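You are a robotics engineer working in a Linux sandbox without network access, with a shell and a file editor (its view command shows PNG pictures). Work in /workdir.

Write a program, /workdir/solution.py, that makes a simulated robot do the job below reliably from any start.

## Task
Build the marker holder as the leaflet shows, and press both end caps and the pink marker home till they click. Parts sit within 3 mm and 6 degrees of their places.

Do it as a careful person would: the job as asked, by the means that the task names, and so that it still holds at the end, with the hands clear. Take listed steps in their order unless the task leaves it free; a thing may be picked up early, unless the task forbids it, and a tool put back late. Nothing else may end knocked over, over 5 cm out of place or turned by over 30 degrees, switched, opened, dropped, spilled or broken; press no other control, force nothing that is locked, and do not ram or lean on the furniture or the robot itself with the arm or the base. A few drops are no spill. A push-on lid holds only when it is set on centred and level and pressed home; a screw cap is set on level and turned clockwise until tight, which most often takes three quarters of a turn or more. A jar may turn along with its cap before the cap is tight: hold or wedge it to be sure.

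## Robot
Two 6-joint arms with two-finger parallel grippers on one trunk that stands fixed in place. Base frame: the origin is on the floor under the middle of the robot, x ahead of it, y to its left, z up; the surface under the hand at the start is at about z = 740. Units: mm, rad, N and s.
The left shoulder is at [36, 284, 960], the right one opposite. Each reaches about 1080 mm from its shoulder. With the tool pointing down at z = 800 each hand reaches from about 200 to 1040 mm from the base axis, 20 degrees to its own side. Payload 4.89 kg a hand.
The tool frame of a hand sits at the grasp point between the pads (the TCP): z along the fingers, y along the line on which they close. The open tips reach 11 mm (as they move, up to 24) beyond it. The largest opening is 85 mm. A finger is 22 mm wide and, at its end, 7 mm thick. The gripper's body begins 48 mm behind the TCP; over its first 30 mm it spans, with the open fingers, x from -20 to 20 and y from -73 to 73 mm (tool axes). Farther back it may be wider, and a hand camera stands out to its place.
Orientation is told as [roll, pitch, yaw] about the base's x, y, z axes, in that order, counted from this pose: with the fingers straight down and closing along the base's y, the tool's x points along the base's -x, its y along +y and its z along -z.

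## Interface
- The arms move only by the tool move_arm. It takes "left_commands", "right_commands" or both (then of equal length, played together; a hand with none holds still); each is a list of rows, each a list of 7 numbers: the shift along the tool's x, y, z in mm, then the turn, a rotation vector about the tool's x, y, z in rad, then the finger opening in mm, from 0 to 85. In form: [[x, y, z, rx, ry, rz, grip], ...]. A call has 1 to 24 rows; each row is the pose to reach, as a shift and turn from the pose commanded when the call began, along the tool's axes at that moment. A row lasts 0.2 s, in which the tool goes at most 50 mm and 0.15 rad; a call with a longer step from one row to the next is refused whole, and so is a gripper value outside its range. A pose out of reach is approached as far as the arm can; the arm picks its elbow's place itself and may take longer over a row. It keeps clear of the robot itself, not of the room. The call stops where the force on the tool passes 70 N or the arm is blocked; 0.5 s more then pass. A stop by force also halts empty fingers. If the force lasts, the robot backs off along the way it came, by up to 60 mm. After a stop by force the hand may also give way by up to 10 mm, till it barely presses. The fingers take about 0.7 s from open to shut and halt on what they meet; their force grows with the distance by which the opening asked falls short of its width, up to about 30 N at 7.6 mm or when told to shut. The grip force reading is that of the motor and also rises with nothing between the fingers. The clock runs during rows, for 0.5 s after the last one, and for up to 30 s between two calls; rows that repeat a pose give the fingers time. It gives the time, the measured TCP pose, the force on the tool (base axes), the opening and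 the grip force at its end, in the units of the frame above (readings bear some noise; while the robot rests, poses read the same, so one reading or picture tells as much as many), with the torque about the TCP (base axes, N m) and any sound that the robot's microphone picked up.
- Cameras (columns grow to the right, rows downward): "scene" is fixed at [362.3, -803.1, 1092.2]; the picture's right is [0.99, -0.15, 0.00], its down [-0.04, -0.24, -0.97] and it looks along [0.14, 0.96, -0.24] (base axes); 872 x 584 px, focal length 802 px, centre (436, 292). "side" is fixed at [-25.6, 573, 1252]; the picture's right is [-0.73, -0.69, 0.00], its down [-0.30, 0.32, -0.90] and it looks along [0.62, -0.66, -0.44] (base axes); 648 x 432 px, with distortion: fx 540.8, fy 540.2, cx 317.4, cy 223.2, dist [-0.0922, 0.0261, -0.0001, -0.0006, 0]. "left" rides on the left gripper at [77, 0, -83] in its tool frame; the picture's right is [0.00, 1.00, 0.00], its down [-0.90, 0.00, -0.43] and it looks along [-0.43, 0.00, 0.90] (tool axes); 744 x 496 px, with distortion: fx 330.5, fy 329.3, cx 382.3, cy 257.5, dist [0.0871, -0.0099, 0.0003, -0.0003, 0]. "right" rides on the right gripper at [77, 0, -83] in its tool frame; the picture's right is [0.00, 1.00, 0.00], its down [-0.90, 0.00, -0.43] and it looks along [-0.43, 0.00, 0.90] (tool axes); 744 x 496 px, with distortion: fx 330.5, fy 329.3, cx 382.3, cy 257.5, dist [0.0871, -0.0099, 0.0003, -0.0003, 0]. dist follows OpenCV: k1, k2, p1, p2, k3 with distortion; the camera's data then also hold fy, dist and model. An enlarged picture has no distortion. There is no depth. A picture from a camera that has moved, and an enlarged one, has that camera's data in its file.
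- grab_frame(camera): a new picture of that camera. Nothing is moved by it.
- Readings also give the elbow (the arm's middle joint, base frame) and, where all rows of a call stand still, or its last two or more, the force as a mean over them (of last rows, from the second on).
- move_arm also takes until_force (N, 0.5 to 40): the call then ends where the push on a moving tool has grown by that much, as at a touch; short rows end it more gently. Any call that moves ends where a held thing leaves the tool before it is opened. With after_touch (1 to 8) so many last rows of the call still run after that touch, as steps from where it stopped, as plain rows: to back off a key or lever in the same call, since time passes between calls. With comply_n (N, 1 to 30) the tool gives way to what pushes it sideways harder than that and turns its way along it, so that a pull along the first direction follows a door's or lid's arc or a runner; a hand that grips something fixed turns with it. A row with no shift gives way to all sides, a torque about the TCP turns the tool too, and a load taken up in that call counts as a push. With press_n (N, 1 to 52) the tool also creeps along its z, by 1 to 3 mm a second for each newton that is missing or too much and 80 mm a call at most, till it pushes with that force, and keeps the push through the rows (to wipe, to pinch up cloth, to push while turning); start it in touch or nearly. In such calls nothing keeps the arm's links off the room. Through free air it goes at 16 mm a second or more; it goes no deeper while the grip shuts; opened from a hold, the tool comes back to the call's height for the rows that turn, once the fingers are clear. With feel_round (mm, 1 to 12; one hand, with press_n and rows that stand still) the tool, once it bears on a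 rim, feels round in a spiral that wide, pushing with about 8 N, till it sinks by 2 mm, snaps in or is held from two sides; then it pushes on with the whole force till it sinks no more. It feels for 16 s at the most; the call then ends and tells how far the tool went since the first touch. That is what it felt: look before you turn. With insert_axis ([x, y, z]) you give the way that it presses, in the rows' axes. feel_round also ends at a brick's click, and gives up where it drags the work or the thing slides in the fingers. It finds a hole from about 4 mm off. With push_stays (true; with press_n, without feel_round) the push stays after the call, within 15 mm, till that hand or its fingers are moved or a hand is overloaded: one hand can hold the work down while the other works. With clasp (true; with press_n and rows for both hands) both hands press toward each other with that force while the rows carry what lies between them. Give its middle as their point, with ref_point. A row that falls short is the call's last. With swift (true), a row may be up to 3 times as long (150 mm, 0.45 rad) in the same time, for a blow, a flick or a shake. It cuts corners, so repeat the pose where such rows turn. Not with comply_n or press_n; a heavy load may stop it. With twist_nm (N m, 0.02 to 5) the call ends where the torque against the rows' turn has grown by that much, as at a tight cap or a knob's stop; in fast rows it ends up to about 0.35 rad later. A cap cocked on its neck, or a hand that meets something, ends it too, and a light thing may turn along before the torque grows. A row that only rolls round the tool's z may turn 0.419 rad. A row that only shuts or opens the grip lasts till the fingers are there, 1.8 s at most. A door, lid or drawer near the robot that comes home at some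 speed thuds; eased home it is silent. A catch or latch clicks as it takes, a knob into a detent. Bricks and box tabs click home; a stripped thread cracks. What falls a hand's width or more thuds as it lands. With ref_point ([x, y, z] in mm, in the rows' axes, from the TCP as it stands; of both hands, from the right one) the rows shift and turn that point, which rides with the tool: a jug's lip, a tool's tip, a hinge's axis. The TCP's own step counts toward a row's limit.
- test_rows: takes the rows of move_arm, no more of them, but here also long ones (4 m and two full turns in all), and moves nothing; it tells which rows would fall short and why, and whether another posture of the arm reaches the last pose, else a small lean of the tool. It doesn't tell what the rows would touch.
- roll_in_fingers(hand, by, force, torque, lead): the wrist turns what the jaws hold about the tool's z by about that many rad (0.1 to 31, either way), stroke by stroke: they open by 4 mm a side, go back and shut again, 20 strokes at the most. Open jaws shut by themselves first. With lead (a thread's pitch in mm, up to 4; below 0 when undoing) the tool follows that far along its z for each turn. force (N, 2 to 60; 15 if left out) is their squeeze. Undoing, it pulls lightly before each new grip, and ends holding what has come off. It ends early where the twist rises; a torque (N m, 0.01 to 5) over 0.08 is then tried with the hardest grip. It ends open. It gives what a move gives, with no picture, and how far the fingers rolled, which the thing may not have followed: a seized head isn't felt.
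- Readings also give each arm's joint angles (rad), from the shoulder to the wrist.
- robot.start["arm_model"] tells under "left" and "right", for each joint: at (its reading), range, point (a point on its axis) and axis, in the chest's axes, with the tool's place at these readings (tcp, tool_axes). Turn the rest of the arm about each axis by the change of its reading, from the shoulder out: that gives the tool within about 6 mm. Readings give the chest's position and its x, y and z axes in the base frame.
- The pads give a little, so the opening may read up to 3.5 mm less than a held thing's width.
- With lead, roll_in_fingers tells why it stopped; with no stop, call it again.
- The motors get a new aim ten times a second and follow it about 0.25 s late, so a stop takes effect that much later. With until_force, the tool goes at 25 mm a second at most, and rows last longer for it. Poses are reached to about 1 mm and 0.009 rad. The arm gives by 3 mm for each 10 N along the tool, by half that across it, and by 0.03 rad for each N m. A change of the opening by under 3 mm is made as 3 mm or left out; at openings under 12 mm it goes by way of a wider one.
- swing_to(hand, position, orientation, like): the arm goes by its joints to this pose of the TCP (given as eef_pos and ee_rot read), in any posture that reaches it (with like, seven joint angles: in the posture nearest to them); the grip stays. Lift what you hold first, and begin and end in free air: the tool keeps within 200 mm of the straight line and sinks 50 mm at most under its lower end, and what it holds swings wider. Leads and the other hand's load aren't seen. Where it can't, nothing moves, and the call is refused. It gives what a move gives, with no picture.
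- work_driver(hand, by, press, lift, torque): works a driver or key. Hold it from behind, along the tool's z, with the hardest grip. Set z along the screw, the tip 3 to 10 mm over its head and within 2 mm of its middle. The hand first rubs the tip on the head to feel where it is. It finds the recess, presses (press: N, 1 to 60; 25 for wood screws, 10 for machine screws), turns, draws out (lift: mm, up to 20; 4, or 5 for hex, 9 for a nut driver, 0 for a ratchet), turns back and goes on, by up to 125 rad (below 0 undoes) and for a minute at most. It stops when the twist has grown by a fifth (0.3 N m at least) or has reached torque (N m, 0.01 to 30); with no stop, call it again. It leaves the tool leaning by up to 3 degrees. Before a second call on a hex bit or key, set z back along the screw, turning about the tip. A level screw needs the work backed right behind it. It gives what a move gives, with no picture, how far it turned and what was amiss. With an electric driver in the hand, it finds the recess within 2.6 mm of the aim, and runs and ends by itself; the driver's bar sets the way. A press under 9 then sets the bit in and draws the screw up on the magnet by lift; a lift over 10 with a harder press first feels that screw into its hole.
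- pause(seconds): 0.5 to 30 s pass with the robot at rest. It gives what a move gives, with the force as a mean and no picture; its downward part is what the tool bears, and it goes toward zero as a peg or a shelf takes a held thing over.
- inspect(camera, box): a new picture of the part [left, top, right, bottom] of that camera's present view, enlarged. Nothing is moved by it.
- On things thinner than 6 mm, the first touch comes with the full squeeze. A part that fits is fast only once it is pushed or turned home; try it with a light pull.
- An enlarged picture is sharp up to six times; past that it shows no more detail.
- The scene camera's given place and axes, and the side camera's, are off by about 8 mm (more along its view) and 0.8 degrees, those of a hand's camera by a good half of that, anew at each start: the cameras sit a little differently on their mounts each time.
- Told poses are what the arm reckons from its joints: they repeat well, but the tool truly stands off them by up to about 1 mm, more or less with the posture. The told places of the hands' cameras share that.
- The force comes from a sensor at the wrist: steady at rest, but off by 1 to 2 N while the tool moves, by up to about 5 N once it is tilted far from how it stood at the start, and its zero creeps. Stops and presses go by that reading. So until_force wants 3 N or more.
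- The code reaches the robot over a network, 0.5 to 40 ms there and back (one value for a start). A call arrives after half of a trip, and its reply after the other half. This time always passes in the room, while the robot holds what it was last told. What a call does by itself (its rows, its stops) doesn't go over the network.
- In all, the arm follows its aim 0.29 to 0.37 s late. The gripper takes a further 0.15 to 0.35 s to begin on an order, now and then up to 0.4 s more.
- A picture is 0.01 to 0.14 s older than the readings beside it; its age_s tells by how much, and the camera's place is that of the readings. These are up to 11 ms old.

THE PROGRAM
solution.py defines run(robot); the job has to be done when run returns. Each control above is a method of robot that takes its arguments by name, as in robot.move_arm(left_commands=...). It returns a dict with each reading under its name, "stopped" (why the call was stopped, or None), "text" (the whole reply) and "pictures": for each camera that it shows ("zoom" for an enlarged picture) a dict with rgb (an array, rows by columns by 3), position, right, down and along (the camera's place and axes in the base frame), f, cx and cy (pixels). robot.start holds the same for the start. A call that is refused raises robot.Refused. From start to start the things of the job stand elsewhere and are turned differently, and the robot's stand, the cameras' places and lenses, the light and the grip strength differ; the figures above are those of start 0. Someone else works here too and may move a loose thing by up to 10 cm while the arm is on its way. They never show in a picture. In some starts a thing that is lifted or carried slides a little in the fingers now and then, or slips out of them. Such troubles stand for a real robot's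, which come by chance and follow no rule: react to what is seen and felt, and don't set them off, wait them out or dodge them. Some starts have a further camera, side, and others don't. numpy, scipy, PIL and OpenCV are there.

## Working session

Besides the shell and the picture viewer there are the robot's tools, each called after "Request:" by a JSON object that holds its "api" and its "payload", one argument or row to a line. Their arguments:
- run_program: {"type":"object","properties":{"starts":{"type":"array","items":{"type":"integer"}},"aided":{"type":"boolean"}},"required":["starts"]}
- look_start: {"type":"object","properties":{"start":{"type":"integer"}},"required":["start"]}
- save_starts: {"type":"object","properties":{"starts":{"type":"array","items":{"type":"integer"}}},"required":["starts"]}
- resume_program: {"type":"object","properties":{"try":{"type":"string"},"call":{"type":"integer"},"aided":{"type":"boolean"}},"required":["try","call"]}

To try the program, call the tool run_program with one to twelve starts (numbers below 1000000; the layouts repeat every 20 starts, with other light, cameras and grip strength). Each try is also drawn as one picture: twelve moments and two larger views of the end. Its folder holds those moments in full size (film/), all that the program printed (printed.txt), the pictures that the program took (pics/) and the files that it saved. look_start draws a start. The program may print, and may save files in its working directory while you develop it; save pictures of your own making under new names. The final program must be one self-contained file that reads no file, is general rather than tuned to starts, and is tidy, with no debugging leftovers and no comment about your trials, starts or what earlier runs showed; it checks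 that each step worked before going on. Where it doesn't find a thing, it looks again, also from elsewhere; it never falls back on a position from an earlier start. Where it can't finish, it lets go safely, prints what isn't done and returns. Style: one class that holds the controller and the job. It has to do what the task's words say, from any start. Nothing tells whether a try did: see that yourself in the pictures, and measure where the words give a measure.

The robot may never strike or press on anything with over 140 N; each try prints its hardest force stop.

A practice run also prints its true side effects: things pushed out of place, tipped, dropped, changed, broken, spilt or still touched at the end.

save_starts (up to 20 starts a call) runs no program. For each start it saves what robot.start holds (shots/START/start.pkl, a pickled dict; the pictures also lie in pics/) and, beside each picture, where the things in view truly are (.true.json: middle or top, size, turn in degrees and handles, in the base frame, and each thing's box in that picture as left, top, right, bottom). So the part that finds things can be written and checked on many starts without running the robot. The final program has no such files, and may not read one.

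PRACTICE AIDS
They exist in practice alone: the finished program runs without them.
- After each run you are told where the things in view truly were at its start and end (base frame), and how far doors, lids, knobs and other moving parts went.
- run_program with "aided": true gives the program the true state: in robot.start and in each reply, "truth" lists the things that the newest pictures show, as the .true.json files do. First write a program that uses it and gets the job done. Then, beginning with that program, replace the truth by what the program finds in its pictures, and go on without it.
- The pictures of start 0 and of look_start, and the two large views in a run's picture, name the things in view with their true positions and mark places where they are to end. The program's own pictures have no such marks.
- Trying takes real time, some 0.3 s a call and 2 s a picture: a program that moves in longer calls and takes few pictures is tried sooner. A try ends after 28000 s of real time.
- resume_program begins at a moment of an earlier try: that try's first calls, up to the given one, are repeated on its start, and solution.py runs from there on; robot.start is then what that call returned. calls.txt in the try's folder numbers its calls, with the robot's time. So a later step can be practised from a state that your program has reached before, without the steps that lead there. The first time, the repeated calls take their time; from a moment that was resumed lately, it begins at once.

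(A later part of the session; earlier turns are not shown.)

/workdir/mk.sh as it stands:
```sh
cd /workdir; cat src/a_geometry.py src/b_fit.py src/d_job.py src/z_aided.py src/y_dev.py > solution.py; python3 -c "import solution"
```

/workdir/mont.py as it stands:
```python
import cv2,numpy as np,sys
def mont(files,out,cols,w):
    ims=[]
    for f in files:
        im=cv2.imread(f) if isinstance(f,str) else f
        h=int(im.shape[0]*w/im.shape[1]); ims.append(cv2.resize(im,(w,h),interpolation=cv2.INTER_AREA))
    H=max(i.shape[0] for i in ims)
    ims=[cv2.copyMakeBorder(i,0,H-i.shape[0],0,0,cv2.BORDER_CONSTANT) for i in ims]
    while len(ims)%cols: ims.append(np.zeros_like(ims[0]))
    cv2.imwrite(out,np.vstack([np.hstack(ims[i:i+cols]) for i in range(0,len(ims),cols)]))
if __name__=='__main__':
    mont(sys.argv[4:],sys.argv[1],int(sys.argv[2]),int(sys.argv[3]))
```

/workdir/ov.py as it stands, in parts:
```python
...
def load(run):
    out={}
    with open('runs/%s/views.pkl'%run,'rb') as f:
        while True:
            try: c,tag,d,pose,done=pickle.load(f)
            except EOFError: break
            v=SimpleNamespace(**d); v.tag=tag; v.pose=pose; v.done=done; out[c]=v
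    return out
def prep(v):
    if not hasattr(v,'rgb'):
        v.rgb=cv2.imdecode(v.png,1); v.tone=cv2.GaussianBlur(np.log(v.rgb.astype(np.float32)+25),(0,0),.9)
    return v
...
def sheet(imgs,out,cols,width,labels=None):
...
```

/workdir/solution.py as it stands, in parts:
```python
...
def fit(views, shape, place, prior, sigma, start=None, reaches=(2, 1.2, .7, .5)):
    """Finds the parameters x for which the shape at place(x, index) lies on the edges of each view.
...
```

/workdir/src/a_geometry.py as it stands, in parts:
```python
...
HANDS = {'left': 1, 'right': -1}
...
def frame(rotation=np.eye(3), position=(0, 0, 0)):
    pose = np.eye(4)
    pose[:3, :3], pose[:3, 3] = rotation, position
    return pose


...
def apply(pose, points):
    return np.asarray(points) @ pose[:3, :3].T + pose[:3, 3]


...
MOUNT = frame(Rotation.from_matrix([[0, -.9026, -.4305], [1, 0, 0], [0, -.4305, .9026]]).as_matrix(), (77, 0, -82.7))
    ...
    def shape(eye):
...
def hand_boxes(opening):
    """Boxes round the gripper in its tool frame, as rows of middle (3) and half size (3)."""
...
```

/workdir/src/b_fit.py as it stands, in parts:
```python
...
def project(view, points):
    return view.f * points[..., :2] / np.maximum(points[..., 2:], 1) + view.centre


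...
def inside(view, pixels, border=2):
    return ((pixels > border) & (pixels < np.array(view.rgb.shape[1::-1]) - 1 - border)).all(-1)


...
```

Request:
{"api": "run_program", "payload": {
  "starts": [1,4,6,2],
  "aided": true
}}

```text
start 1: the program ran to its end; ended at 185 s after 174 calls; force stops 0; side effects: none; picture: runs/012_start1/film.png
truly, at the start (base frame, mm): holder base middle [482.0, -158.0, 806.0], turned -38.0 degrees; coil spring middle [524.0, 27.0, 758.0], turned 90.0 degrees; coil spring middle [533.0, 165.0, 758.0], turned 11.0 degrees; blue carriage middle [287.0, -22.0, 752.0], turned 106.0 degrees; red bridge middle [356.0, -242.0, 745.0], turned 83.0 degrees; end cap middle [393.0, -334.0, 747.0], turned 73.0 degrees; end cap middle [307.0, -311.0, 747.0], turned -172.0 degrees; pink marker middle [443.0, -9.0, 808.0], turned -99.0 degrees; holder leaflet middle [700.0, -155.0, 873.0], turned -85.0 degrees; sensor amplifier middle [498.0, -485.0, 748.0], turned -10.0 degrees; peg board middle [451.0, 39.0, 757.0], turned -99.0 degrees; brown mailer left lid wing middle [494.0, -586.0, 741.0], turned to 0.0 degrees (shut 90.0, open 0.0); brown mailer left inner wall middle [344.0, -508.0, 741.0], turned to -0.0 degrees (shut 90.0, open 0.0); brown mailer left back ear middle [417.0, -582.0, 741.0], turned to 0.0 degrees (shut 90.0, open 0.0); brown mailer left wall top middle [344.0, -539.0, 741.0], turned to -0.0 degrees (shut 90.0, open 0.0); brown mailer left outer wall middle [344.0, -570.0, 741.0], turned to -0.0 degrees (shut 90.0, open 0.0)
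truly, at the end (base frame, mm): holder base middle [482.0, -158.0, 806.0], turned -38.0 degrees; coil spring middle [506.0, -177.0, 792.0], turned 112.0 degrees; coil spring middle [459.0, -139.0, 792.0], turned 6.0 degrees; blue carriage middle [482.0, -158.0, 822.0], turned 142.0 degrees; red bridge middle [482.0, -158.0, 857.0], turned -38.0 degrees; end cap middle [506.0, -177.0, 870.0], turned 74.0 degrees; end cap middle [307.0, -311.0, 747.0], turned -172.0 degrees; pink marker middle [443.0, -9.0, 808.0], turned -99.0 degrees; peg board middle [451.0, 39.0, 757.0], turned -99.0 degrees; brown mailer left inner wall middle [344.0, -508.0, 741.0], turned to -0.0 degrees (shut 90.0, open 0.0); brown mailer left wall top middle [344.0, -539.0, 741.0], turned to -0.0 degrees (shut 90.0, open 0.0); brown mailer left outer wall middle [344.0, -570.0, 741.0], turned to -0.0 degrees (shut 90.0, open 0.0); brown mailer left back ear middle [417.0, -582.0, 741.0], turned to 0.0 degrees (shut 90.0, open 0.0); sensor amplifier middle [498.0, -485.0, 748.0], turned -10.0 degrees; brown mailer left front ear middle [271.0, -582.0, 741.0], turned to -0.0 degrees (shut 90.0, open 0.0); brown mailer left lid wing middle [494.0, -586.0, 741.0], turned to 0.0 degrees (shut 90.0, open 0.0)
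truly, parts that move: brown mailer left lid wing turns from 90 (shut) to 0 (open) degrees: 0 at the start, 0 to 0 on the way, 0 at the end; brown mailer left inner wall turns from 90 (shut) to 0 (open) degrees: -0 at the start, -0 to -0 on the way, -0 at the end; brown mailer left back ear turns from 90 (shut) to 0 (open) degrees: 0 at the start, 0 to 0 on the way, 0 at the end; brown mailer left wall top turns from 90 (shut) to 0 (open) degrees: -0 at the start, -0 to -0 on the way, -0 at the end; brown mailer left outer wall turns from 90 (shut) to 0 (open) degrees: -0 at the start, -0 to -0 on the way, -0 at the end; brown mailer left front ear turns from 90 (shut) to 0 (open) degrees: -0 at the start, -0 to -0 on the way, -0 at the end; brown mailer back wall turns from 90 (shut) to 0 (open) degrees: -0 at the start, -0 to -0 on the way, -0 at the end

start 4: the program ran to its end; ended at 55 s after 114 calls; force stops 0; side effects: none; picture: runs/012_start4/film.png
truly, at the start (base frame, mm): holder base middle [755.0, 117.0, 806.0], turned -84.0 degrees; coil spring middle [935.0, -99.0, 758.0], turned -85.0 degrees; coil spring middle [818.0, 224.0, 758.0], turned 101.0 degrees; blue carriage middle [755.0, -45.0, 752.0], turned -159.0 degrees; red bridge middle [863.0, -137.0, 745.0], turned -33.0 degrees; end cap middle [921.0, 221.0, 747.0], turned 70.0 degrees; end cap middle [896.0, -225.0, 747.0], turned -62.0 degrees; pink marker middle [868.0, 148.0, 808.0], turned -90.0 degrees; brown mailer left inner wall middle [744.0, -408.0, 741.0], turned to -0.0 degrees (shut 90.0, open 0.0); brown mailer left wall top middle [744.0, -438.0, 741.0], turned to -0.0 degrees (shut 90.0, open 0.0); brown mailer left front ear middle [671.0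, -482.0, 741.0], turned to -0.0 degrees (shut 90.0, open 0.0); brown mailer left outer wall middle [744.0, -470.0, 741.0], turned to -0.0 degrees (shut 90.0, open 0.0); brown mailer left back ear middle [817.0, -481.0, 741.0], turned to 0.0 degrees (shut 90.0, open 0.0); sensor amplifier middle [898.0, -385.0, 748.0], turned -10.0 degrees; brown mailer front wall middle [670.0, -580.0, 741.0], turned to 0.0 degrees (shut 90.0, open 0.0); brown mailer middle [744.0, -580.0, 741.0], turned -90.0 degrees
truly, at the end (base frame, mm): holder base middle [755.0, 117.0, 806.0], turned -84.0 degrees; coil spring middle [935.0, -99.0, 758.0], turned -85.0 degrees; coil spring middle [758.0, 87.0, 792.0], turned 71.0 degrees; blue carriage middle [755.0, -45.0, 752.0], turned -159.0 degrees; red bridge middle [863.0, -137.0, 745.0], turned -33.0 degrees; end cap middle [921.0, 221.0, 747.0], turned 70.0 degrees; end cap middle [896.0, -225.0, 747.0], turned -62.0 degrees; pink marker middle [868.0, 148.0, 808.0], turned -90.0 degrees; peg board middle [868.0, 197.0, 757.0], turned -90.0 degrees; holder leaflet middle [1123.0, 87.0, 873.0], turned -87.0 degrees; scrap tray middle [868.0, 450.0, 754.0], turned -90.0 degrees; brown mailer left front ear middle [671.0, -482.0, 741.0], turned to -0.0 degrees (shut 90.0, open 0.0)
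truly, parts that move: brown mailer left inner wall turns from 90 (shut) to 0 (open) degrees: -0 at the start, -0 to -0 on the way, -0 at the end; brown mailer left wall top turns from 90 (shut) to 0 (open) degrees: -0 at the start, -0 to -0 on the way, -0 at the end; brown mailer left front ear turns from 90 (shut) to 0 (open) degrees: -0 at the start, -0 to -0 on the way, -0 at the end; brown mailer left outer wall turns from 90 (shut) to 0 (open) degrees: -0 at the start, -0 to -0 on the way, -0 at the end; brown mailer left back ear turns from 90 (shut) to 0 (open) degrees: 0 at the start, 0 to 0 on the way, 0 at the end; brown mailer front wall turns from 90 (shut) to 0 (open) degrees: 0 at the start, 0 to 0 on the way, 0 at the end

start 6: the program ran to its end; ended at 239 s after 193 calls; force stops 0; side effects: none; picture: runs/012_start6/film.png
truly, at the start (base frame, mm): holder base middle [336.0, -82.0, 806.0], turned 25.0 degrees; coil spring middle [484.0, 21.0, 758.0], turned 95.0 degrees; coil spring middle [538.0, 80.0, 758.0], turned 120.0 degrees; blue carriage middle [312.0, 183.0, 752.0], turned -23.0 degrees; red bridge middle [471.0, -28.0, 745.0], turned -16.0 degrees; end cap middle [572.0, 138.0, 747.0], turned -6.0 degrees; end cap middle [462.0, -176.0, 747.0], turned 1.0 degrees; pink marker middle [413.0, 94.0, 808.0], turned -121.0 degrees; holder leaflet middle [722.0, 37.0, 873.0], turned -82.0 degrees; sensor amplifier middle [498.0, -385.0, 748.0], turned -10.0 degrees; peg board middle [439.0, 136.0, 757.0], turned -121.0 degrees; brown mailer left lid wing middle [493.0, -486.0, 741.0], turned to 0.0 degrees (shut 90.0, open 0.0); brown mailer left back ear middle [417.0, -482.0, 741.0], turned to 0.0 degrees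 (shut 90.0, open 0.0); scrap tray middle [468.0, 450.0, 754.0], turned -90.0 degrees; brown mailer left inner wall middle [344.0, -408.0, 741.0], turned to -0.0 degrees (shut 90.0, open 0.0); brown mailer left wall top middle [344.0, -439.0, 741.0], turned to -0.0 degrees (shut 90.0, open 0.0)
truly, at the end (base frame, mm): holder base middle [336.0, -82.0, 806.0], turned 25.0 degrees; coil spring middle [363.0, -69.0, 792.0], turned 104.0 degrees; coil spring middle [309.0, -94.0, 792.0], turned 112.0 degrees; blue carriage middle [336.0, -82.0, 822.0], turned 25.0 degrees; red bridge middle [336.0, -82.0, 857.0], turned 25.0 degrees; end cap middle [309.0, -95.0, 870.0], turned -2.0 degrees; end cap middle [363.0, -69.0, 870.0], turned 0.0 degrees; pink marker middle [336.0, -82.0, 874.0], turned -123.0 degrees; peg board middle [439.0, 136.0, 757.0], turned -121.0 degrees; brown mailer left back ear middle [417.0, -482.0, 741.0], turned to 0.0 degrees (shut 90.0, open 0.0); brown mailer left outer wall middle [344.0, -470.0, 741.0], turned to -0.0 degrees (shut 90.0, open 0.0); brown mailer middle [344.0, -580.0, 741.0], turned -90.0 degrees; brown mailer back wall middle [419.0, -580.0, 741.0], turned to -0.0 degrees (shut 90.0, open 0.0); brown mailer left wall top middle [344.0, -439.0, 741.0], turned to -0.0 degrees (shut 90.0, open 0.0); brown mailer left front ear middle [271.0, -482.0, 741.0], turned to -0.0 degrees (shut 90.0, open 0.0); brown mailer left inner wall middle [344.0, -408.0, 741.0], turned to -0.0 degrees (shut 90.0, open 0.0)
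truly, parts that move: brown mailer left lid wing turns from 90 (shut) to 0 (open) degrees: 0 at the start, 0 to 0 on the way, 0 at the end; brown mailer left back ear turns from 90 (shut) to 0 (open) degrees: 0 at the start, 0 to 0 on the way, 0 at the end; brown mailer left inner wall turns from 90 (shut) to 0 (open) degrees: -0 at the start, -0 to -0 on the way, -0 at the end; brown mailer left wall top turns from 90 (shut) to 0 (open) degrees: -0 at the start, -0 to -0 on the way, -0 at the end; brown mailer left outer wall turns from 90 (shut) to 0 (open) degrees: -0 at the start, -0 to -0 on the way, -0 at the end; brown mailer back wall turns from 90 (shut) to 0 (open) degrees: -0 at the start, -0 to -0 on the way, -0 at the end; brown mailer left front ear turns from 90 (shut) to 0 (open) degrees: -0 at the start, -0 to -0 on the way, -0 at the end

start 2: the program ran to its end; ended at 260 s after 219 calls; force stops 0; side effects: none; picture: runs/012_start2/film.png
truly, at the start (base frame, mm): holder base middle [515.0, 39.0, 806.0], turned -65.0 degrees; coil spring middle [352.0, -9.0, 758.0], turned -68.0 degrees; coil spring middle [477.0, 151.0, 758.0], turned 79.0 degrees; blue carriage middle [440.0, 224.0, 752.0], turned -16.0 degrees; red bridge middle [387.0, -110.0, 745.0], turned 177.0 degrees; end cap middle [483.0, -91.0, 747.0], turned 35.0 degrees; end cap middle [456.0, -196.0, 747.0], turned -163.0 degrees; pink marker middle [537.0, 221.0, 808.0], turned -124.0 degrees; sensor amplifier middle [548.0, -335.0, 748.0], turned -10.0 degrees; brown mailer left lid wing middle [543.0, -436.0, 741.0], turned to 0.0 degrees (shut 90.0, open 0.0); brown mailer left inner wall middle [394.0, -358.0, 741.0], turned to -0.0 degrees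 (shut 90.0, open 0.0); brown mailer left back ear middle [467.0, -432.0, 741.0], turned to 0.0 degrees (shut 90.0, open 0.0); brown mailer left wall top middle [394.0, -389.0, 741.0], turned to -0.0 degrees (shut 90.0, open 0.0); brown mailer left outer wall middle [394.0, -420.0, 741.0], turned to -0.0 degrees (shut 90.0, open 0.0); holder leaflet middle [724.0, -81.0, 873.0], turned -85.0 degrees; brown mailer lid middle [543.0, -530.0, 741.0], turned to -0.0 degrees (shut 90.0, open 0.0)
truly, at the end (base frame, mm): holder base middle [515.0, 38.0, 806.0], turned -65.0 degrees; coil spring middle [503.0, 66.0, 792.0], turned -102.0 degrees; coil spring middle [528.0, 11.0, 792.0], turned 9.0 degrees; blue carriage middle [515.0, 39.0, 822.0], turned -65.0 degrees; red bridge middle [515.0, 39.0, 857.0], turned 115.0 degrees; end cap middle [528.0, 11.0, 870.0], turned 35.0 degrees; end cap middle [503.0, 66.0, 870.0], turned -163.0 degrees; pink marker middle [515.0, 39.0, 874.0], turned -123.0 degrees; holder leaflet middle [724.0, -81.0, 873.0], turned -85.0 degrees; peg board middle [564.0, 262.0, 757.0], turned -124.0 degrees; brown mailer middle [394.0, -530.0, 741.0], turned -90.0 degrees; brown mailer front wall middle [320.0, -530.0, 741.0], turned to 0.0 degrees (shut 90.0, open 0.0); brown mailer back wall middle [469.0, -530.0, 741.0], turned to -0.0 degrees (shut 90.0, open 0.0); brown mailer left outer wall middle [394.0, -420.0, 741.0], turned to -0.0 degrees (shut 90.0, open 0.0); brown mailer left front ear middle [321.0, -432.0, 741.0], turned to -0.0 degrees (shut 90.0, open 0.0); brown mailer right outer wall middle [394.0, -640.0, 741.0], turned to -0.0 degrees (shut 90.0, open 0.0)
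truly, parts that move: brown mailer left lid wing turns from 90 (shut) to 0 (open) degrees: 0 at the start, 0 to 0 on the way, 0 at the end; brown mailer left inner wall turns from 90 (shut) to 0 (open) degrees: -0 at the start, -0 to -0 on the way, -0 at the end; brown mailer left back ear turns from 90 (shut) to 0 (open) degrees: 0 at the start, 0 to 0 on the way, 0 at the end; brown mailer left wall top turns from 90 (shut) to 0 (open) degrees: -0 at the start, -0 to -0 on the way, -0 at the end; brown mailer left outer wall turns from 90 (shut) to 0 (open) degrees: -0 at the start, -0 to -0 on the way, -0 at the end; brown mailer lid turns from 90 (shut) to 0 (open) degrees: -0 at the start, -0 to -0 on the way, -0 at the end; brown mailer back wall turns from 90 (shut) to 0 (open) degrees: -0 at the start, -0 to -0 on the way, -0 at the end; brown mailer left front ear turns from 90 (shut) to 0 (open) degrees: -0 at the start, -0 to -0 on the way, -0 at the end
```

```bash
cd /workdir; grep -v "^[0-9]* lower" runs/012_start1/log.txt | cut -c1-170 | sed 's/  */ /g' | tail -n +7; echo; tail -n 8 runs/012_start4/log.txt | cut -c1-200
```

```text
20 calibrate left [ 482.57 -158.34 739.46 -0.67] [2.77 3.69 4.43] [ 1.78 -13.61 3.15] 0.13 [0.83 0.92 0.9 0.88 0.89] 
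24 measure spring [524.06 26.5 740.01] [ 0.06 -0.5 0.01] 0.8274284 #6
24 joint [524.06 26.51 740.02] [0. 0.01 0.01] [0.83] 
26 measure spring [523.61 27.24 739.97] [-0.45 0.73 -0.05] 0.50654286 #7
26 joint [524.06 26.71 739.99] [ 0.45 -0.53 0.03] [0.68 0.59] 
29 measure spring [521.94 27.12 739.97] [-2.12 0.42 -0.02] 0.5723334 #8
29 joint [524. 26.67 739.55] [ 2.06 -0.45 -0.42] [0.81 0.59 0.77] 
33 TRUE middle in tool [-0. 0.9 27.7] tilt 0 mine [-0. -0.1 28.2] 
33 in hand spring [-0.1 0.4 0.09] [-0.81 -0.25 -0. ] [0.69] 12.3 #9
34 TRUE middle in tool [-0.1 1. 27.6] tilt 0 mine [-0.1 0.3 28.3] 
34 in hand spring [-0.07 0.17 0.14] [ 0.2 -0.39 -0. ] [0.75] 12.3 #10
38 TRUE middle in tool [-0. 0.5 27.3] tilt 0 mine [-0.2 0.5 28.4] 
38 in hand spring [-0.03 -0.02 0.17] [ 0.86 -0.56 0. ] [0.85] 12.3 #11
38 measure holder [ 482.54 -158.32 739.46] [-0.03 0.02 -0.01] 0.9423231 #12
39 TRUE middle in tool [-0.4 0.6 28.1] tilt 0 mine [-0.2 0.5 28.6] 
39 in hand spring [-0.13 0.08 0.14] [ 0.64 -0.58 0. ] [0.83] 12.3 #13
41 lined up [-0.09 -0.17 0.62] 665.54 
54 plan spring left 0 0.0 0.0 0.0 
57 measure spring [532.93 165.3 739.98] [-0.07 0.3 -0.02] 0.8503412 #14
57 joint [533.21 164.2 739.96] [ 0.28 -1.11 -0.02] [0.8] 
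60 measure spring [532.39 164.8 739.93] [-0.82 0.6 -0.03] 0.5987981 #15
60 joint [533.06 164.8 739.93] [ 0.68 0. -0. ] [0.83 0.61] 
62 measure spring [532.51 164.65 739.87] [-0.56 -0.15 -0.06] 0.8237359 #16
62 joint [532.99 164.69 739.45] [ 0.48 0.04 -0.42] [0.92 0.57 0.8 ] 
65 TRUE middle in tool [ 0.7 1.2 27.7] tilt 1 mine [ 0.6 0.1 28.4] 
65 in hand spring [0.13 0.42 0.05] [-1.04 -0.07 0.02] [0.9] 12.9 #17
67 TRUE middle in tool [ 1.1 0.9 27.7] tilt 1 mine [ 0.7 0.5 28.4] 
67 in hand spring [0.05 0.06 0. ] [-0.4 -0.17 0. ] [0.84] 12.9 #18
70 TRUE middle in tool [ 1.3 0.6 27.4] tilt 0 mine [ 0.7 0.6 28.4] 
70 in hand spring [-0.06 0.02 0.04] [-0.31 -0.33 0. ] [0.88] 12.9 #19
70 measure holder [ 482.41 -158.4 739.5 ] [-0.13 -0.08 0.04] 0.9367169 #20
72 TRUE middle in tool [ 0.7 0.5 27.4] tilt 0 mine [ 0.7 0.6 28.5] 
72 in hand spring [-0. -0.03 0.01] [-0.06 -0.17 -0. ] [0.86] 12.9 #21
74 lined up [ 0.27 -0.36 -0.62] 609.67 
87 plan carriage left 0 -1.29 -0.67 0.62 
90 measure carriage [287.23 -22.53 739.93] [ 0.23 -0.53 -0.07] 0.8943396 #22
93 measure carriage [287.29 -22.67 739.7 ] [ 0.06 -0.14 -0.22] 0.9854268 #23
95 measure carriage [287.53 -22.81 739.46] [ 0.24 -0.14 -0.25] 0.9782609 #24
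97 TRUE middle in tool [ 0.3 0.1 18.5] tilt 0 mine [-0.3 0. 19.1] 
97 in hand carriage [-0.03 0.47 0.02] [ 0.57 -0.69 -2.45] [0.93] 26.1 #25
99 TRUE middle in tool [ 0.8 0.6 18.8] tilt 0 mine [-0.3 0.5 19.1] 
99 in hand carriage [-0. 0.02 0. ] [ 0.18 -0.68 -1.01] [0.92] 26.1 #26
102 TRUE middle in tool [-0.4 0.6 18.4] tilt 0 mine [-0.3 0.5 19.1] 
102 in hand carriage [-0.01 -0.02 0.02] [ 0.14 -0.67 -0.42] [0.95] 26.1 #27
102 measure holder [ 482.5 -158.28 739.41] [ 0.1 0.12 -0.09] 0.6865013 #28
104 TRUE middle in tool [-0.4 0.6 18.7] tilt 0 mine [-0.3 0.5 19.2] 
104 in hand carriage [-0.02 0.01 0.03] [ 0.14 -0.45 -0.25] [0.94] 26.1 #29
108 lined up [-0.5 0.09 0.32] 631.96 
119 plan bridge left 0 1.45 -0.67 0.63 
124 measure bridge [ 355.65 -242.85 740.03] [-0.35 -0.85 0.03] 0.98723406 #30
126 measure bridge [ 355.41 -242.88 739.99] [-0.25 -0.02 -0.04] 0.96450603 #31
129 measure bridge [ 355.46 -242.96 739.93] [ 0.05 -0.09 -0.06] 0.91457134 #32
131 TRUE middle in tool [-0.8 -0.3 20.4] tilt 0 mine [ 0. -0. 20.4] 
131 in hand bridge [-0.12 0.37 0.08] [-0.13 -0.45 -2.9 ] [0.85] 27.9 #33
132 TRUE middle in tool [-0.6 0.2 20. ] tilt 0 mine [-0.1 0.4 20.5] 
132 in hand bridge [-0.04 0.08 0.05] [ 0. -0.4 -2.71] [0.86] 27.9 #34
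138 TRUE middle in tool [ 0.2 0.4 20.2] tilt 0 mine [-0.1 0.4 20.6] 
138 in hand bridge [ 0.02 0.01 -0.01] [-0.02 -0.41 -1.07] [0.87] 27.9 #35
138 measure holder [ 482.52 -158.2 739.32] [ 0.01 0.08 -0.09] 0.71142375 #36
140 TRUE middle in tool [ 0.8 0.4 20.1] tilt 0 mine [-0.1 0.5 20.6] 
140 in hand bridge [ 0. 0.02 -0.02] [ 0.03 -0.24 -0.74] [0.89] 27.9 #37
142 lined up [-0.44 -0.58 0.44] 630.81 
152 plan cap left 0 0.0 0.0 0.0 
154 measure cap [ 393.37 -334.7 740.01] [ 0.37 -0.7 0.01] 0.9602212 #38
156 measure cap [ 393.06 -334.86 740. ] [-0.31 -0.16 -0.01] 0.8220606 #39
159 measure cap [ 393.13 -334.81 740.02] [0.07 0.05 0.01] 0.86567163 #40
161 TRUE middle in tool [ 0.6 0.8 19.7] tilt 0 mine [ 0.6 -0. 20.3] 
161 in hand cap [-0.08 0.44 0.03] [0. 0.08 0.03] [0.75] 13.5 #41
162 TRUE middle in tool [ 0.5 0.7 20.4] tilt 0 mine [ 0.6 0.4 20.3] 
162 in hand cap [-0.03 0.08 0.02] [-0.09 0.12 0. ] [0.78] 13.5 #42
165 TRUE middle in tool [ 0.4 0.8 20.5] tilt 0 mine [ 0.5 0.5 20.4] 
165 in hand cap [-0.01 0.02 0.02] [-0.1 0.12 0. ] [0.77] 13.5 #43
165 measure holder [ 482.24 -158.43 739.42] [-0.28 -0.23 0.11] 0.9138776 #44
167 TRUE middle in tool [-0.2 0.7 20.7] tilt 0 mine [ 0.5 0.5 20.4] 
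167 in hand cap [-0.01 -0.02 -0.03] [-0.06 0.1 -0. ] [0.78] 13.5 #45
170 lined up [0.51 0.05 0.07] 659.54 
175 press heard: snap 122.47 [-1.7, 2.9, 11.0] 
180 plan cap left 0 0.79 0.0 0.24 
183 FAIL the left hand did not get through: None t 182.7 heard: snap [ 292.38 -211.79 886.05] 
183 plan cap left 0 1.83 0.0 0.55 
184 FAIL the left hand did not get through: None t 183.7 heard: snap [ 292.58 -211.59 886.25] 
184 plan cap left 0 1.83 0.0 0.55 
185 FAIL the left hand did not get through: None t 184.8 heard: snap [ 292.48 -211.59 886.25] 

41 lined up [ 0.18 -0.44  0.33] 695.48 
43 lower 124 124.03 [-1.1, 0.1, -0.5] 
45 lower 116 115.73 [-0.1, 0.0, 0.2] 
47 lower 106 105.93 [0.0, -0.1, 0.6] 
50 lower 46 45.53 [0.0, -0.3, -0.4] 
54 FAIL no hand can take the spring to the holder t 54.0  [759.62  86.2  925.33] 
54 FAIL no hand can take the spring to the holder t 54.0  [759.62  86.2  925.33] 
54 FAIL no hand can take the spring to the holder t 54.0  [759.62  86.2  925.33] 
```

```bash
cd /workdir; grep -h -E "TRUE|FAIL|MOVED|now|press|plan|DONE" runs/012_start6/log.txt runs/012_start2/log.txt | cut -c1-170 | sed 's/  */ /g; s/TRUE middle in tool//'
```

```text
0 plan spring left 0 -0.26 0.0 1.32 
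32  [ 1.7 -2.1 27.8] tilt 0 mine [ 0.4 -0. 28. ] 
34  [ 1.5 -2.1 27.9] tilt 0 mine [ 0.6 0.2 28.1] 
37  [ 1.4 -0.7 27.8] tilt 1 mine [ 0.7 0.3 28.1] 
38  [ 2.3 -1.3 28.2] tilt 1 mine [ 0.6 0.3 28.2] 
54 plan spring left 0 0.0 0.0 0.03 
64  [ 1.6 -1.5 27.5] tilt 0 mine [ 0.4 0.1 27.9] 
65  [ 1.9 -1.5 27. ] tilt 0 mine [ 0.4 0.1 28. ] 
69  [ 1.2 -1.4 27.9] tilt 1 mine [ 0.4 0.2 28. ] 
71  [ 1.6 -1. 27.9] tilt 0 mine [ 0.3 0.2 28.1] 
85 plan carriage left 0 -0.4 0.44 0.29 
96  [ 0.1 -1.8 18.1] tilt 0 mine [ 0.2 0. 17.9] 
98  [ 1. -1.4 18.1] tilt 0 mine [ 0.2 0.2 17.9] 
102  [ 1.7 -0.8 18.3] tilt 0 mine [ 0.2 0.2 17.9] 
103  [ 1.7 -0.5 18.4] tilt 0 mine [ 0.1 0.2 18.1] 
117 plan bridge left 0 -0.28 0.44 0.22 
126  [ 1.2 -1.3 20.7] tilt 0 mine [-0.1 0. 20.6] 
128  [ 0.5 -1.2 20.1] tilt 0 mine [-0.2 0.1 20.6] 
132  [ 1.3 -1.1 20.3] tilt 0 mine [-0.2 0.2 20.6] 
134  [ 1.2 -0.6 20.8] tilt 0 mine [-0.3 0.1 20.6] 
144 plan cap left 0 0.0 0.0 0.0 
154  [ 1.4 -1.4 18.9] tilt 0 mine [ 0.1 0. 19.4] 
155  [ 0.9 -1. 19.4] tilt 0 mine [-0. 0.2 19.3] 
158  [ 1. -1.3 19.1] tilt 0 mine [-0. 0.2 19.3] 
160  [ 1.2 -2. 19.5] tilt 0 mine [-0. 0.2 19.3] 
167 press heard: snap 122.28 [-1.4, 2.2, 12.4] 
172 plan cap left 0 0.0 0.0 0.0 
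182  [ 1.4 -1.2 18.7] tilt 0 mine [-0. 0. 19.] 
184  [ 1. -1.3 19.3] tilt 0 mine [-0. 0.2 19. ] 
188  [ 1. -1.7 17.4] tilt 0 mine [-0.1 0.2 19. ] 
190  [ 1.4 -1. 18. ] tilt 0 mine [-0.9 0.2 18.8] 
197 press heard: snap 121.73 [-0.6, -1.7, 10.1] 
202 plan marker left 0 0.0 0.0 0.0 
212  [ 2.2 -1. 52.2] tilt 0 mine [-0.1 0. 52.3] 
214  [ 1.9 -0.9 52.4] tilt 0 mine [ 0.2 0.1 52.2] 
217  [ 2. -1.8 53.7] tilt 0 mine [ 0.1 0.1 52.2] 
219  [ 1.5 -1.4 53.7] tilt 0 mine [ 0.8 0. 52.8] 
234 press heard: snap 76.34 [-1.9, 2.1, 20.0] 
239 ALL DONE 
0 plan spring left 0 0.79 -0.52 1.59 
35  [-1.6 -1.2 27.9] tilt 1 mine [-0.6 -0. 28. ] 
37  [-1.8 -1.4 27.3] tilt 1 mine [-0.5 -0.2 28. ] 
41  [-2.3 0.4 27.7] tilt 0 mine [-0.4 -0.2 28.1] 
43  [-2.2 0.1 27.4] tilt 0 mine [-0.4 -0.2 28.1] 
59 plan spring left 0 0.0 -0.52 0.16 
68  [-1.1 -0.2 27.7] tilt 0 mine [-0.2 0. 28. ] 
70  [-0.9 -0.4 27.5] tilt 0 mine [-0.3 0.1 28.2] 
73  [-1.3 0.2 27.9] tilt 0 mine [-0.3 0.1 28.2] 
74  [-1.2 0.1 27.9] tilt 0 mine [-0.3 0.1 28.3] 
89 plan carriage left 0 -0.28 -1.14 0.46 
98  [-0.8 0.1 19.2] tilt 0 mine [-0.1 0.1 19.1] 
100  [-1. 0.4 19.5] tilt 0 mine [-0. 0. 19.] 
102 FAIL the left hand did not get through: stopped in row 5 (left hand): the held thing left the tool; the commanded pose is now the measured one t 101.7 heard: thud [44
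102 MOVED? carriage [438.24 224.09 740.07] tool [444.09 209.14 928.48] t 101.7 
106 now {'name': 'blue carriage', 'centre': [444.0, 220.0, 752.0], 'size': [80.0, 26.0, 24.0], 'yaw': -8.0, 'tilt': 0, 'foot_top_z': [740.0, 764.0]} 
106 plan carriage left 0 -0.14 -1.14 0.42 
115  [-1.7 0.3 18.6] tilt 0 mine [ 0.1 -0. 18.6] 
116  [-1.1 0.3 18.5] tilt 0 mine [ 0. 0.1 18.6] 
120  [-0.7 1.3 21.5] tilt 0 mine [ 0. 0.1 18.6] 
122  [-0.6 0.8 21.6] tilt 0 mine [ 0.5 0.1 20.4] 
135 plan bridge left 0 -0.05 -1.14 0.36 
145  [-1.8 0.1 20.5] tilt 0 mine [-0.4 -0. 20.7] 
147  [-2.1 -0.4 20.4] tilt 0 mine [-0.4 0.1 20.7] 
151  [-0.6 0.8 20.3] tilt 0 mine [-0.4 0.1 20.8] 
153  [-1.1 1.6 20.2] tilt 0 mine [-0.4 0.1 20.8] 
163 plan cap left 0 0.0 0.0 0.0 
174  [-1.6 -0.8 18.5] tilt 1 mine [ 0. 0. 18.9] 
175  [-1.6 -0.8 19.1] tilt 1 mine [-0.1 0.1 18.9] 
178  [-1.4 -0.5 19.1] tilt 1 mine [-0.2 0.1 18.9] 
180  [-2.1 -0.3 18.6] tilt 1 mine [-0.2 0. 18.9] 
188 press heard: snap 122.54 [-2.0, 2.0, 11.4] 
193 plan cap left 0 0.0 0.0 0.0 
204  [-1.6 -0.2 18.7] tilt 0 mine [-0.2 0. 19.4] 
206  [-1.7 -0.6 19.3] tilt 0 mine [-0.5 0.1 19.4] 
210  [-2.2 -0.2 18.8] tilt 0 mine [-0.5 0.1 19.4] 
212  [-2.4 0.1 19.6] tilt 0 mine [-0.6 0.1 19.4] 
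219 press heard: snap 122.6 [-2.7, 2.2, 13.9] 
224 plan marker left 0 0.0 0.0 0.0 
233  [-1.7 -1. 53.2] tilt 0 mine [-0. -0. 53.3] 
235  [-1. -0.7 53.6] tilt 0 mine [ 0.1 -0.1 53.3] 
238  [-1.6 -0.1 53.4] tilt 0 mine [-0.2 -0.1 53.5] 
240  [-0.9 -0.3 53.2] tilt 0 mine [-0.3 -0.1 53.6] 
255 press heard: snap 75.4 [-1.8, 0.0, 18.1] 
260 ALL DONE 
```

```bash
cd /workdir
ls shots/3/pics; python3 mont.py my/a.png 4 480 $(for i in 0 1 2 3 5 7 8 9 10 11 12 13; do ls shots/$i/pics/*left.png; done)
```

```text
000_left.json
000_left.png
000_left.true.json
000_right.json
000_right.png
000_right.true.json
000_scene.json
000_scene.png
000_scene.true.json
000_side.json
000_side.png
000_side.true.json
```

View /workdir/my/a.png

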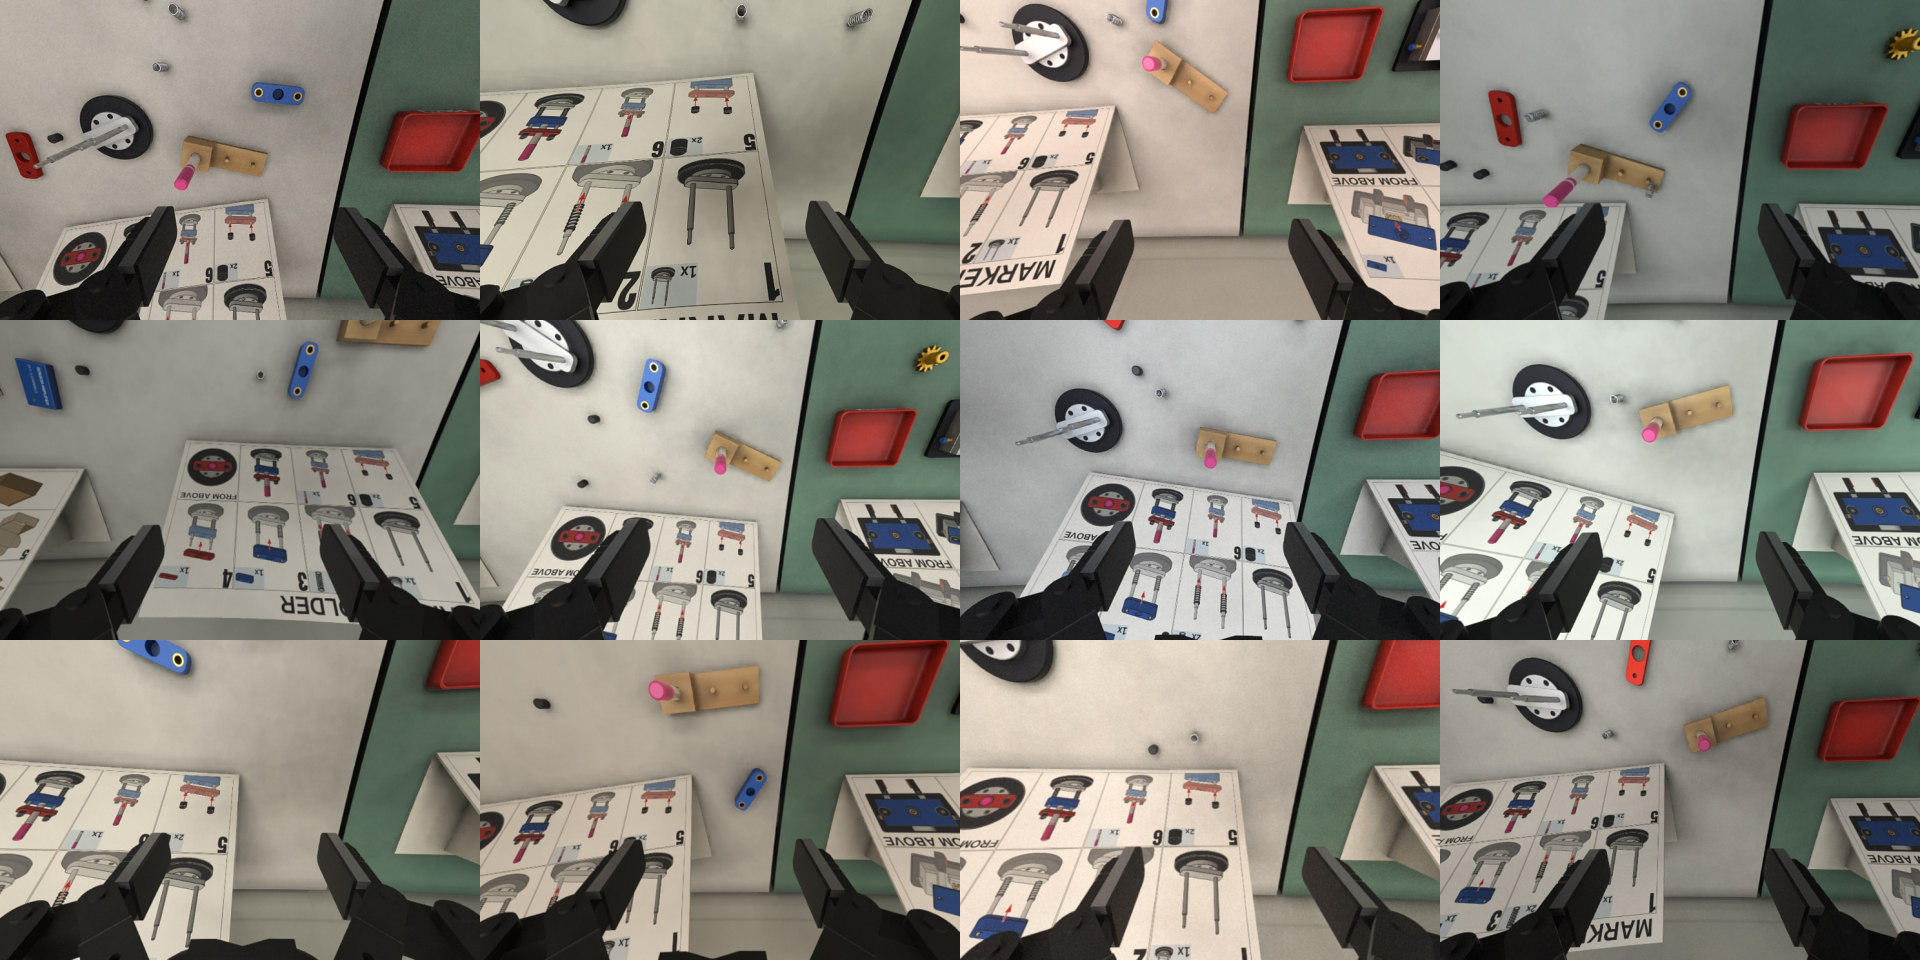

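```bash
cd /workdir; cat > t.py <<'EOF'
import json,glob,pickle,numpy as np,cv2
exec(open('ov.py').read().split("if __name__")[0])
N={'holder base':'holder','coil spring':'spring','blue carriage':'carriage','red bridge':'bridge','end cap':'cap','pink marker':'marker','peg board':'board','sensor amplifier':'amp','scrap tray':'tray'}
def shot(i,hand):
    s=pickle.load(open(f'shots/{i}/start.pkl','rb')); p=s['pictures'][hand]
    K=np.array([[p['f'],0,p['cx']-.5],[0,p.get('fy',p['f']),p['cy']-.5],[0,0,1]]); K2=K.copy(); K2[1,1]=K[0,0]
    rgb=cv2.undistort(p['rgb'],K,np.array(p['dist']),None,K2)
    told=frame(Rotation.from_matrix(np.transpose([p[n] for n in('right','down','along')])).as_matrix(),p['position'])
    v=SimpleNamespace(rgb=rgb,f=p['f'],centre=K2[:2,2],camera=told,told=told,mount=MOUNT,tool=told@inv(MOUNT),boxes=hand_boxes(85)[4:],tone=cv2.GaussianBlur(np.log(rgb.astype(np.float32)+25),(0,0),.9))
    T=json.load(open(f'shots/{i}/pics/000_{hand}.true.json'))
    return v,T
if __name__=='__main__':
    v,T=shot(0,'left'); print(T if isinstance(T,list) else T.keys()); 
    from collections import Counter
    C=Counter()
    for i in range(20):
        seen=set()
        for f in glob.glob(f'shots/{i}/pics/*.true.json'):
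            T=json.load(open(f)); T=T if isinstance(T,list) else T['things']
            for t in T: seen.add((t['name'],t.get('tilt'),tuple(t.get('foot_top_z',()))))
        C.update(seen)
    for k,c in sorted(C.items(),key=str):
        if 'mailer' not in k[0]: print(k,c)
EOF
python3 t.py | cut -c1-600
```

```text
dict_keys(['time_s', 'things'])
('blue carriage', 0, (740.0, 764.0)) 20
('coil spring', 0, (740.0, 776.0)) 20
('coil spring', 0, (749.0, 785.0)) 1
('end cap', 0, (740.0, 755.0)) 20
('holder base', 0, (740.0, 872.0)) 20
('holder leaflet', 0, (740.0, 1005.0)) 14
('peg board', 0, (740.0, 774.0)) 16
('pinion', 0, (740.0, 770.0)) 2
('pink marker', 0, (749.0, 867.0)) 20
('red bridge', 0, (740.0, 750.0)) 20
('scrap tray', 0, (740.0, 768.0)) 5
('sensor amplifier', 0, (740.0, 757.0)) 20
```

```bash
cd /workdir; cat > t2.py <<'EOF'
from t import *
S={}
crops={}
for i in range(40):
  for hand in HANDS:
    v,T=shot(i,hand)
    L=np.log(v.rgb.astype(np.float32)+4)
    # table colour: median over the pixels that look at the near table
    g=np.stack(np.meshgrid(np.arange(250,900,20),np.arange(-300,300,20),[740]),-1).reshape(-1,3)
    c=apply(inv(v.camera),g); p=project(v,c); ok=inside(v,p)&(c[:,2]>50)&(p[:,1]<200)
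    if ok.sum()<30: continue
    w=np.median(L[p[ok,1].astype(int),p[ok,0].astype(int)],0)
    for t in T['things']:
        k=N.get(t['name'])
        if not k: continue
        box=[b for b in t.values() if isinstance(b,list) and len(b)==4]
        if not box: continue
        l,tp,r,b=map(int,box[0])
        if l<3 or tp<3 or r>740 or b>300: continue
        s=pickle.load(open(f'shots/{i}/start.pkl','rb'))['pictures'][hand]['rgb']
        P=np.log(s[tp:b+1,l:r+1].reshape(-1,3).astype(np.float32)+4)-w
        f=np.c_[P.mean(1),P[:,0]-P[:,1],P[:,2]-P[:,1]]
        key={'carriage':f[:,2]-f[:,1],'amp':f[:,2]-f[:,1],'bridge':f[:,1],'tray':f[:,1],'marker':f[:,1],'board':-f[:,2],'cap':-f[:,0],'holder':-f[:,0],'spring':-f[:,0]}[k]
        sel=f[key>=np.percentile(key,85)]
        S.setdefault(k,[]).append(np.median(sel,0))
        if k in('spring','cap'):
            cx,cy=(l+r)//2,(tp+b)//2
            crops.setdefault(k,[]).append(cv2.resize(cv2.getRectSubPix(s,(50,50),(cx,cy)),(100,100),interpolation=cv2.INTER_CUBIC))
np.set_printoptions(precision=2,suppress=True)
for k,v in S.items(): print(k,len(v),'min',np.min(v,0),'5%',np.percentile(v,8,0),'med',np.median(v,0),'95%',np.percentile(v,92,0),'max',np.max(v,0))
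sheet(crops['spring'][:60]+crops['cap'][:15],'my/a.png',15,100)
EOF
python3 t2.py
```

```text
holder 11 min [-1.57 -0.07  0.06] 5% [-1.49 -0.05  0.07] med [-1.34 -0.03  0.09] 95% [-1.19 -0.02  0.12] max [-1.11 -0.01  0.12]
spring 41 min [-1.51 -0.04 -0.17] 5% [-1.12 -0.03 -0.02] med [-0.62 -0.01  0.02] 95% [-0.47 -0.    0.04] max [1.14 0.01 0.06]
carriage 18 min [-0.64 -0.57  0.38] 5% [-0.62 -0.53  0.5 ] med [-0.44 -0.45  0.57] 95% [ 1.22 -0.38  0.6 ] max [ 1.32 -0.36  0.62]
bridge 20 min [-1.52  1.28 -0.23] 5% [-1.23  1.29 -0.22] med [-0.97  1.32 -0.16] 95% [-0.67  1.4  -0.14] max [ 0.34  1.46 -0.14]
cap 59 min [-1.7  -0.06 -0.04] 5% [-1.65 -0.03 -0.03] med [-1.43 -0.01 -0.01] 95% [-1.18  0.02  0.02] max [0.39 0.03 0.05]
marker 19 min [-0.66  0.8   0.43] 5% [-0.4   0.84  0.5 ] med [-0.37  0.92  0.54] 95% [-0.27  0.97  0.58] max [-0.19  0.98  0.59]
board 17 min [-0.46  0.17 -0.35] 5% [-0.45  0.18 -0.35] med [-0.41  0.21 -0.32] 95% [-0.28  0.23 -0.29] max [-0.26  0.24 -0.29]
amp 31 min [-1.   -0.74  0.25] 5% [-0.92 -0.6   0.41] med [-0.71 -0.38  0.52] 95% [-0.51 -0.23  0.62] max [-0.34 -0.11  0.66]
tray 2 min [-1.63  1.37 -0.16] 5% [-1.63  1.38 -0.16] med [-1.58  1.43 -0.16] 95% [-1.54  1.48 -0.15] max [-1.53  1.49 -0.15]
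```

View /workdir/my/a.png

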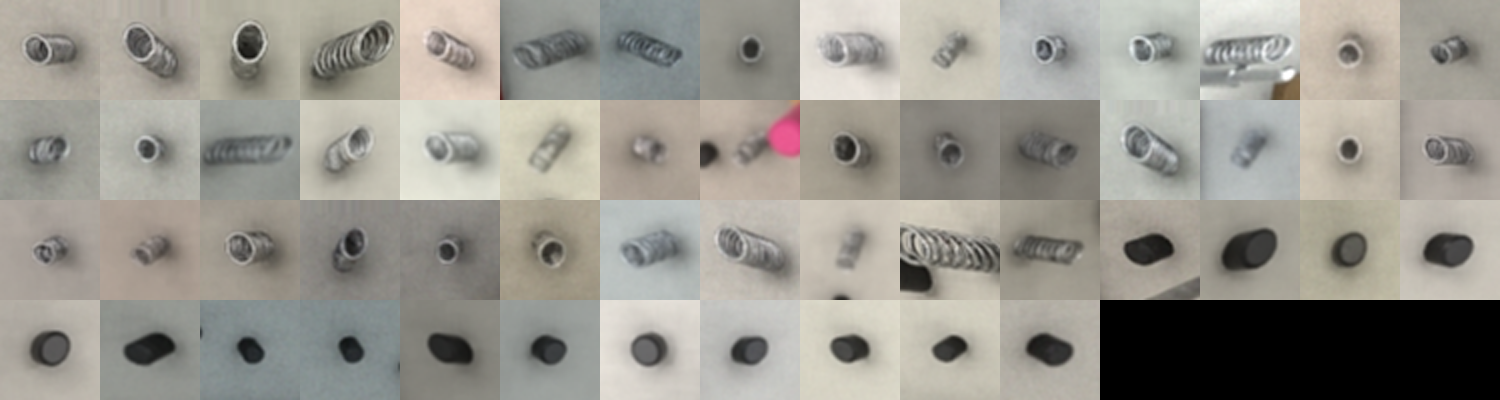

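```bash
cd /workdir; grep -h "in hand" runs/012_start6/log.txt | tail -8 | sed 's/  */ /g'; grep -h "in hand carr" runs/012_start2/log.txt | tail -4| sed 's/  */ /g'; cat > t2.py <<'EOF'
from ov import *
import re
def inhand(run):
    V=load(run); return [v for k,v in V.items() if v.tag[0]=='in hand']
def common(v,ref):
    prep(v); s=ref.f/v.f
    M=np.array([[s,0,ref.centre[0]-s*v.centre[0]],[0,s,ref.centre[1]-s*v.centre[1]]])
    return cv2.warpAffine(v.rgb,M,ref.rgb.shape[1::-1])
A=inhand('012_start6'); B=[v for v in inhand('012_start2') if v.tag[1]=='carriage']
out=[]
for a,b in ((A[-7],A[-6]),(A[-3],A[-2]),(B[-3],B[-2])):
    prep(a); x=common(b,a)
    g=lambda i:cv2.cvtColor(i,cv2.COLOR_RGB2GRAY)
    out+=[a.rgb,x,np.dstack([g(a.rgb),g(x),g(x)])]
sheet(out,'my/a.png',3,560)
EOF
python3 t2.py
```

```text
182 in hand cap [ 0.01 0.16 -0. ] [-0.19 0.12 -0. ] [0.85] 13.6 #49
184 in hand cap [-0.02 0.01 0. ] [-0.14 0.17 0. ] [0.82] 13.6 #50
188 in hand cap [-0.83 0.02 -0.23] [-0.09 0.17 0. ] [0.89] 13.6 #51
190 in hand cap [ 0.04 -0.01 -0.08] [-0.13 0.16 0. ] [0.88] 13.6 #53
212 in hand marker [ 0.2 0.14 -0.11] [ 1.61 0.93 -0. ] [0.69] 17.2 #57
214 in hand marker [-0.08 0.02 0.06] [ 0.71 -0.02 -0. ] [0.75] 17.2 #58
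217 in hand marker [ 0.77 -0. 0.61] [ 0.86 -1.29 -0. ] [0.59] 17.2 #59
219 in hand marker [-0. 0.13 0.14] [-0.74 0.59 0.01] [0.75] 17.2 #61
115 in hand carriage [-0.05 0.09 -0.01] [-0.06 -0.73 1.7 ] [0.93] 26.0 #30
116 in hand carriage [-0.02 0.01 0.06] [-0.03 -0.57 0.65] [0.92] 26.0 #31
120 in hand carriage [ 0.52 -0.01 1.83] [-0.04 2.35 0.23] [0.84] 26.0 #32
122 in hand carriage [-0.42 0.02 0.49] [-0.07 -0.39 0.48] [0.92] 26.0 #34
```

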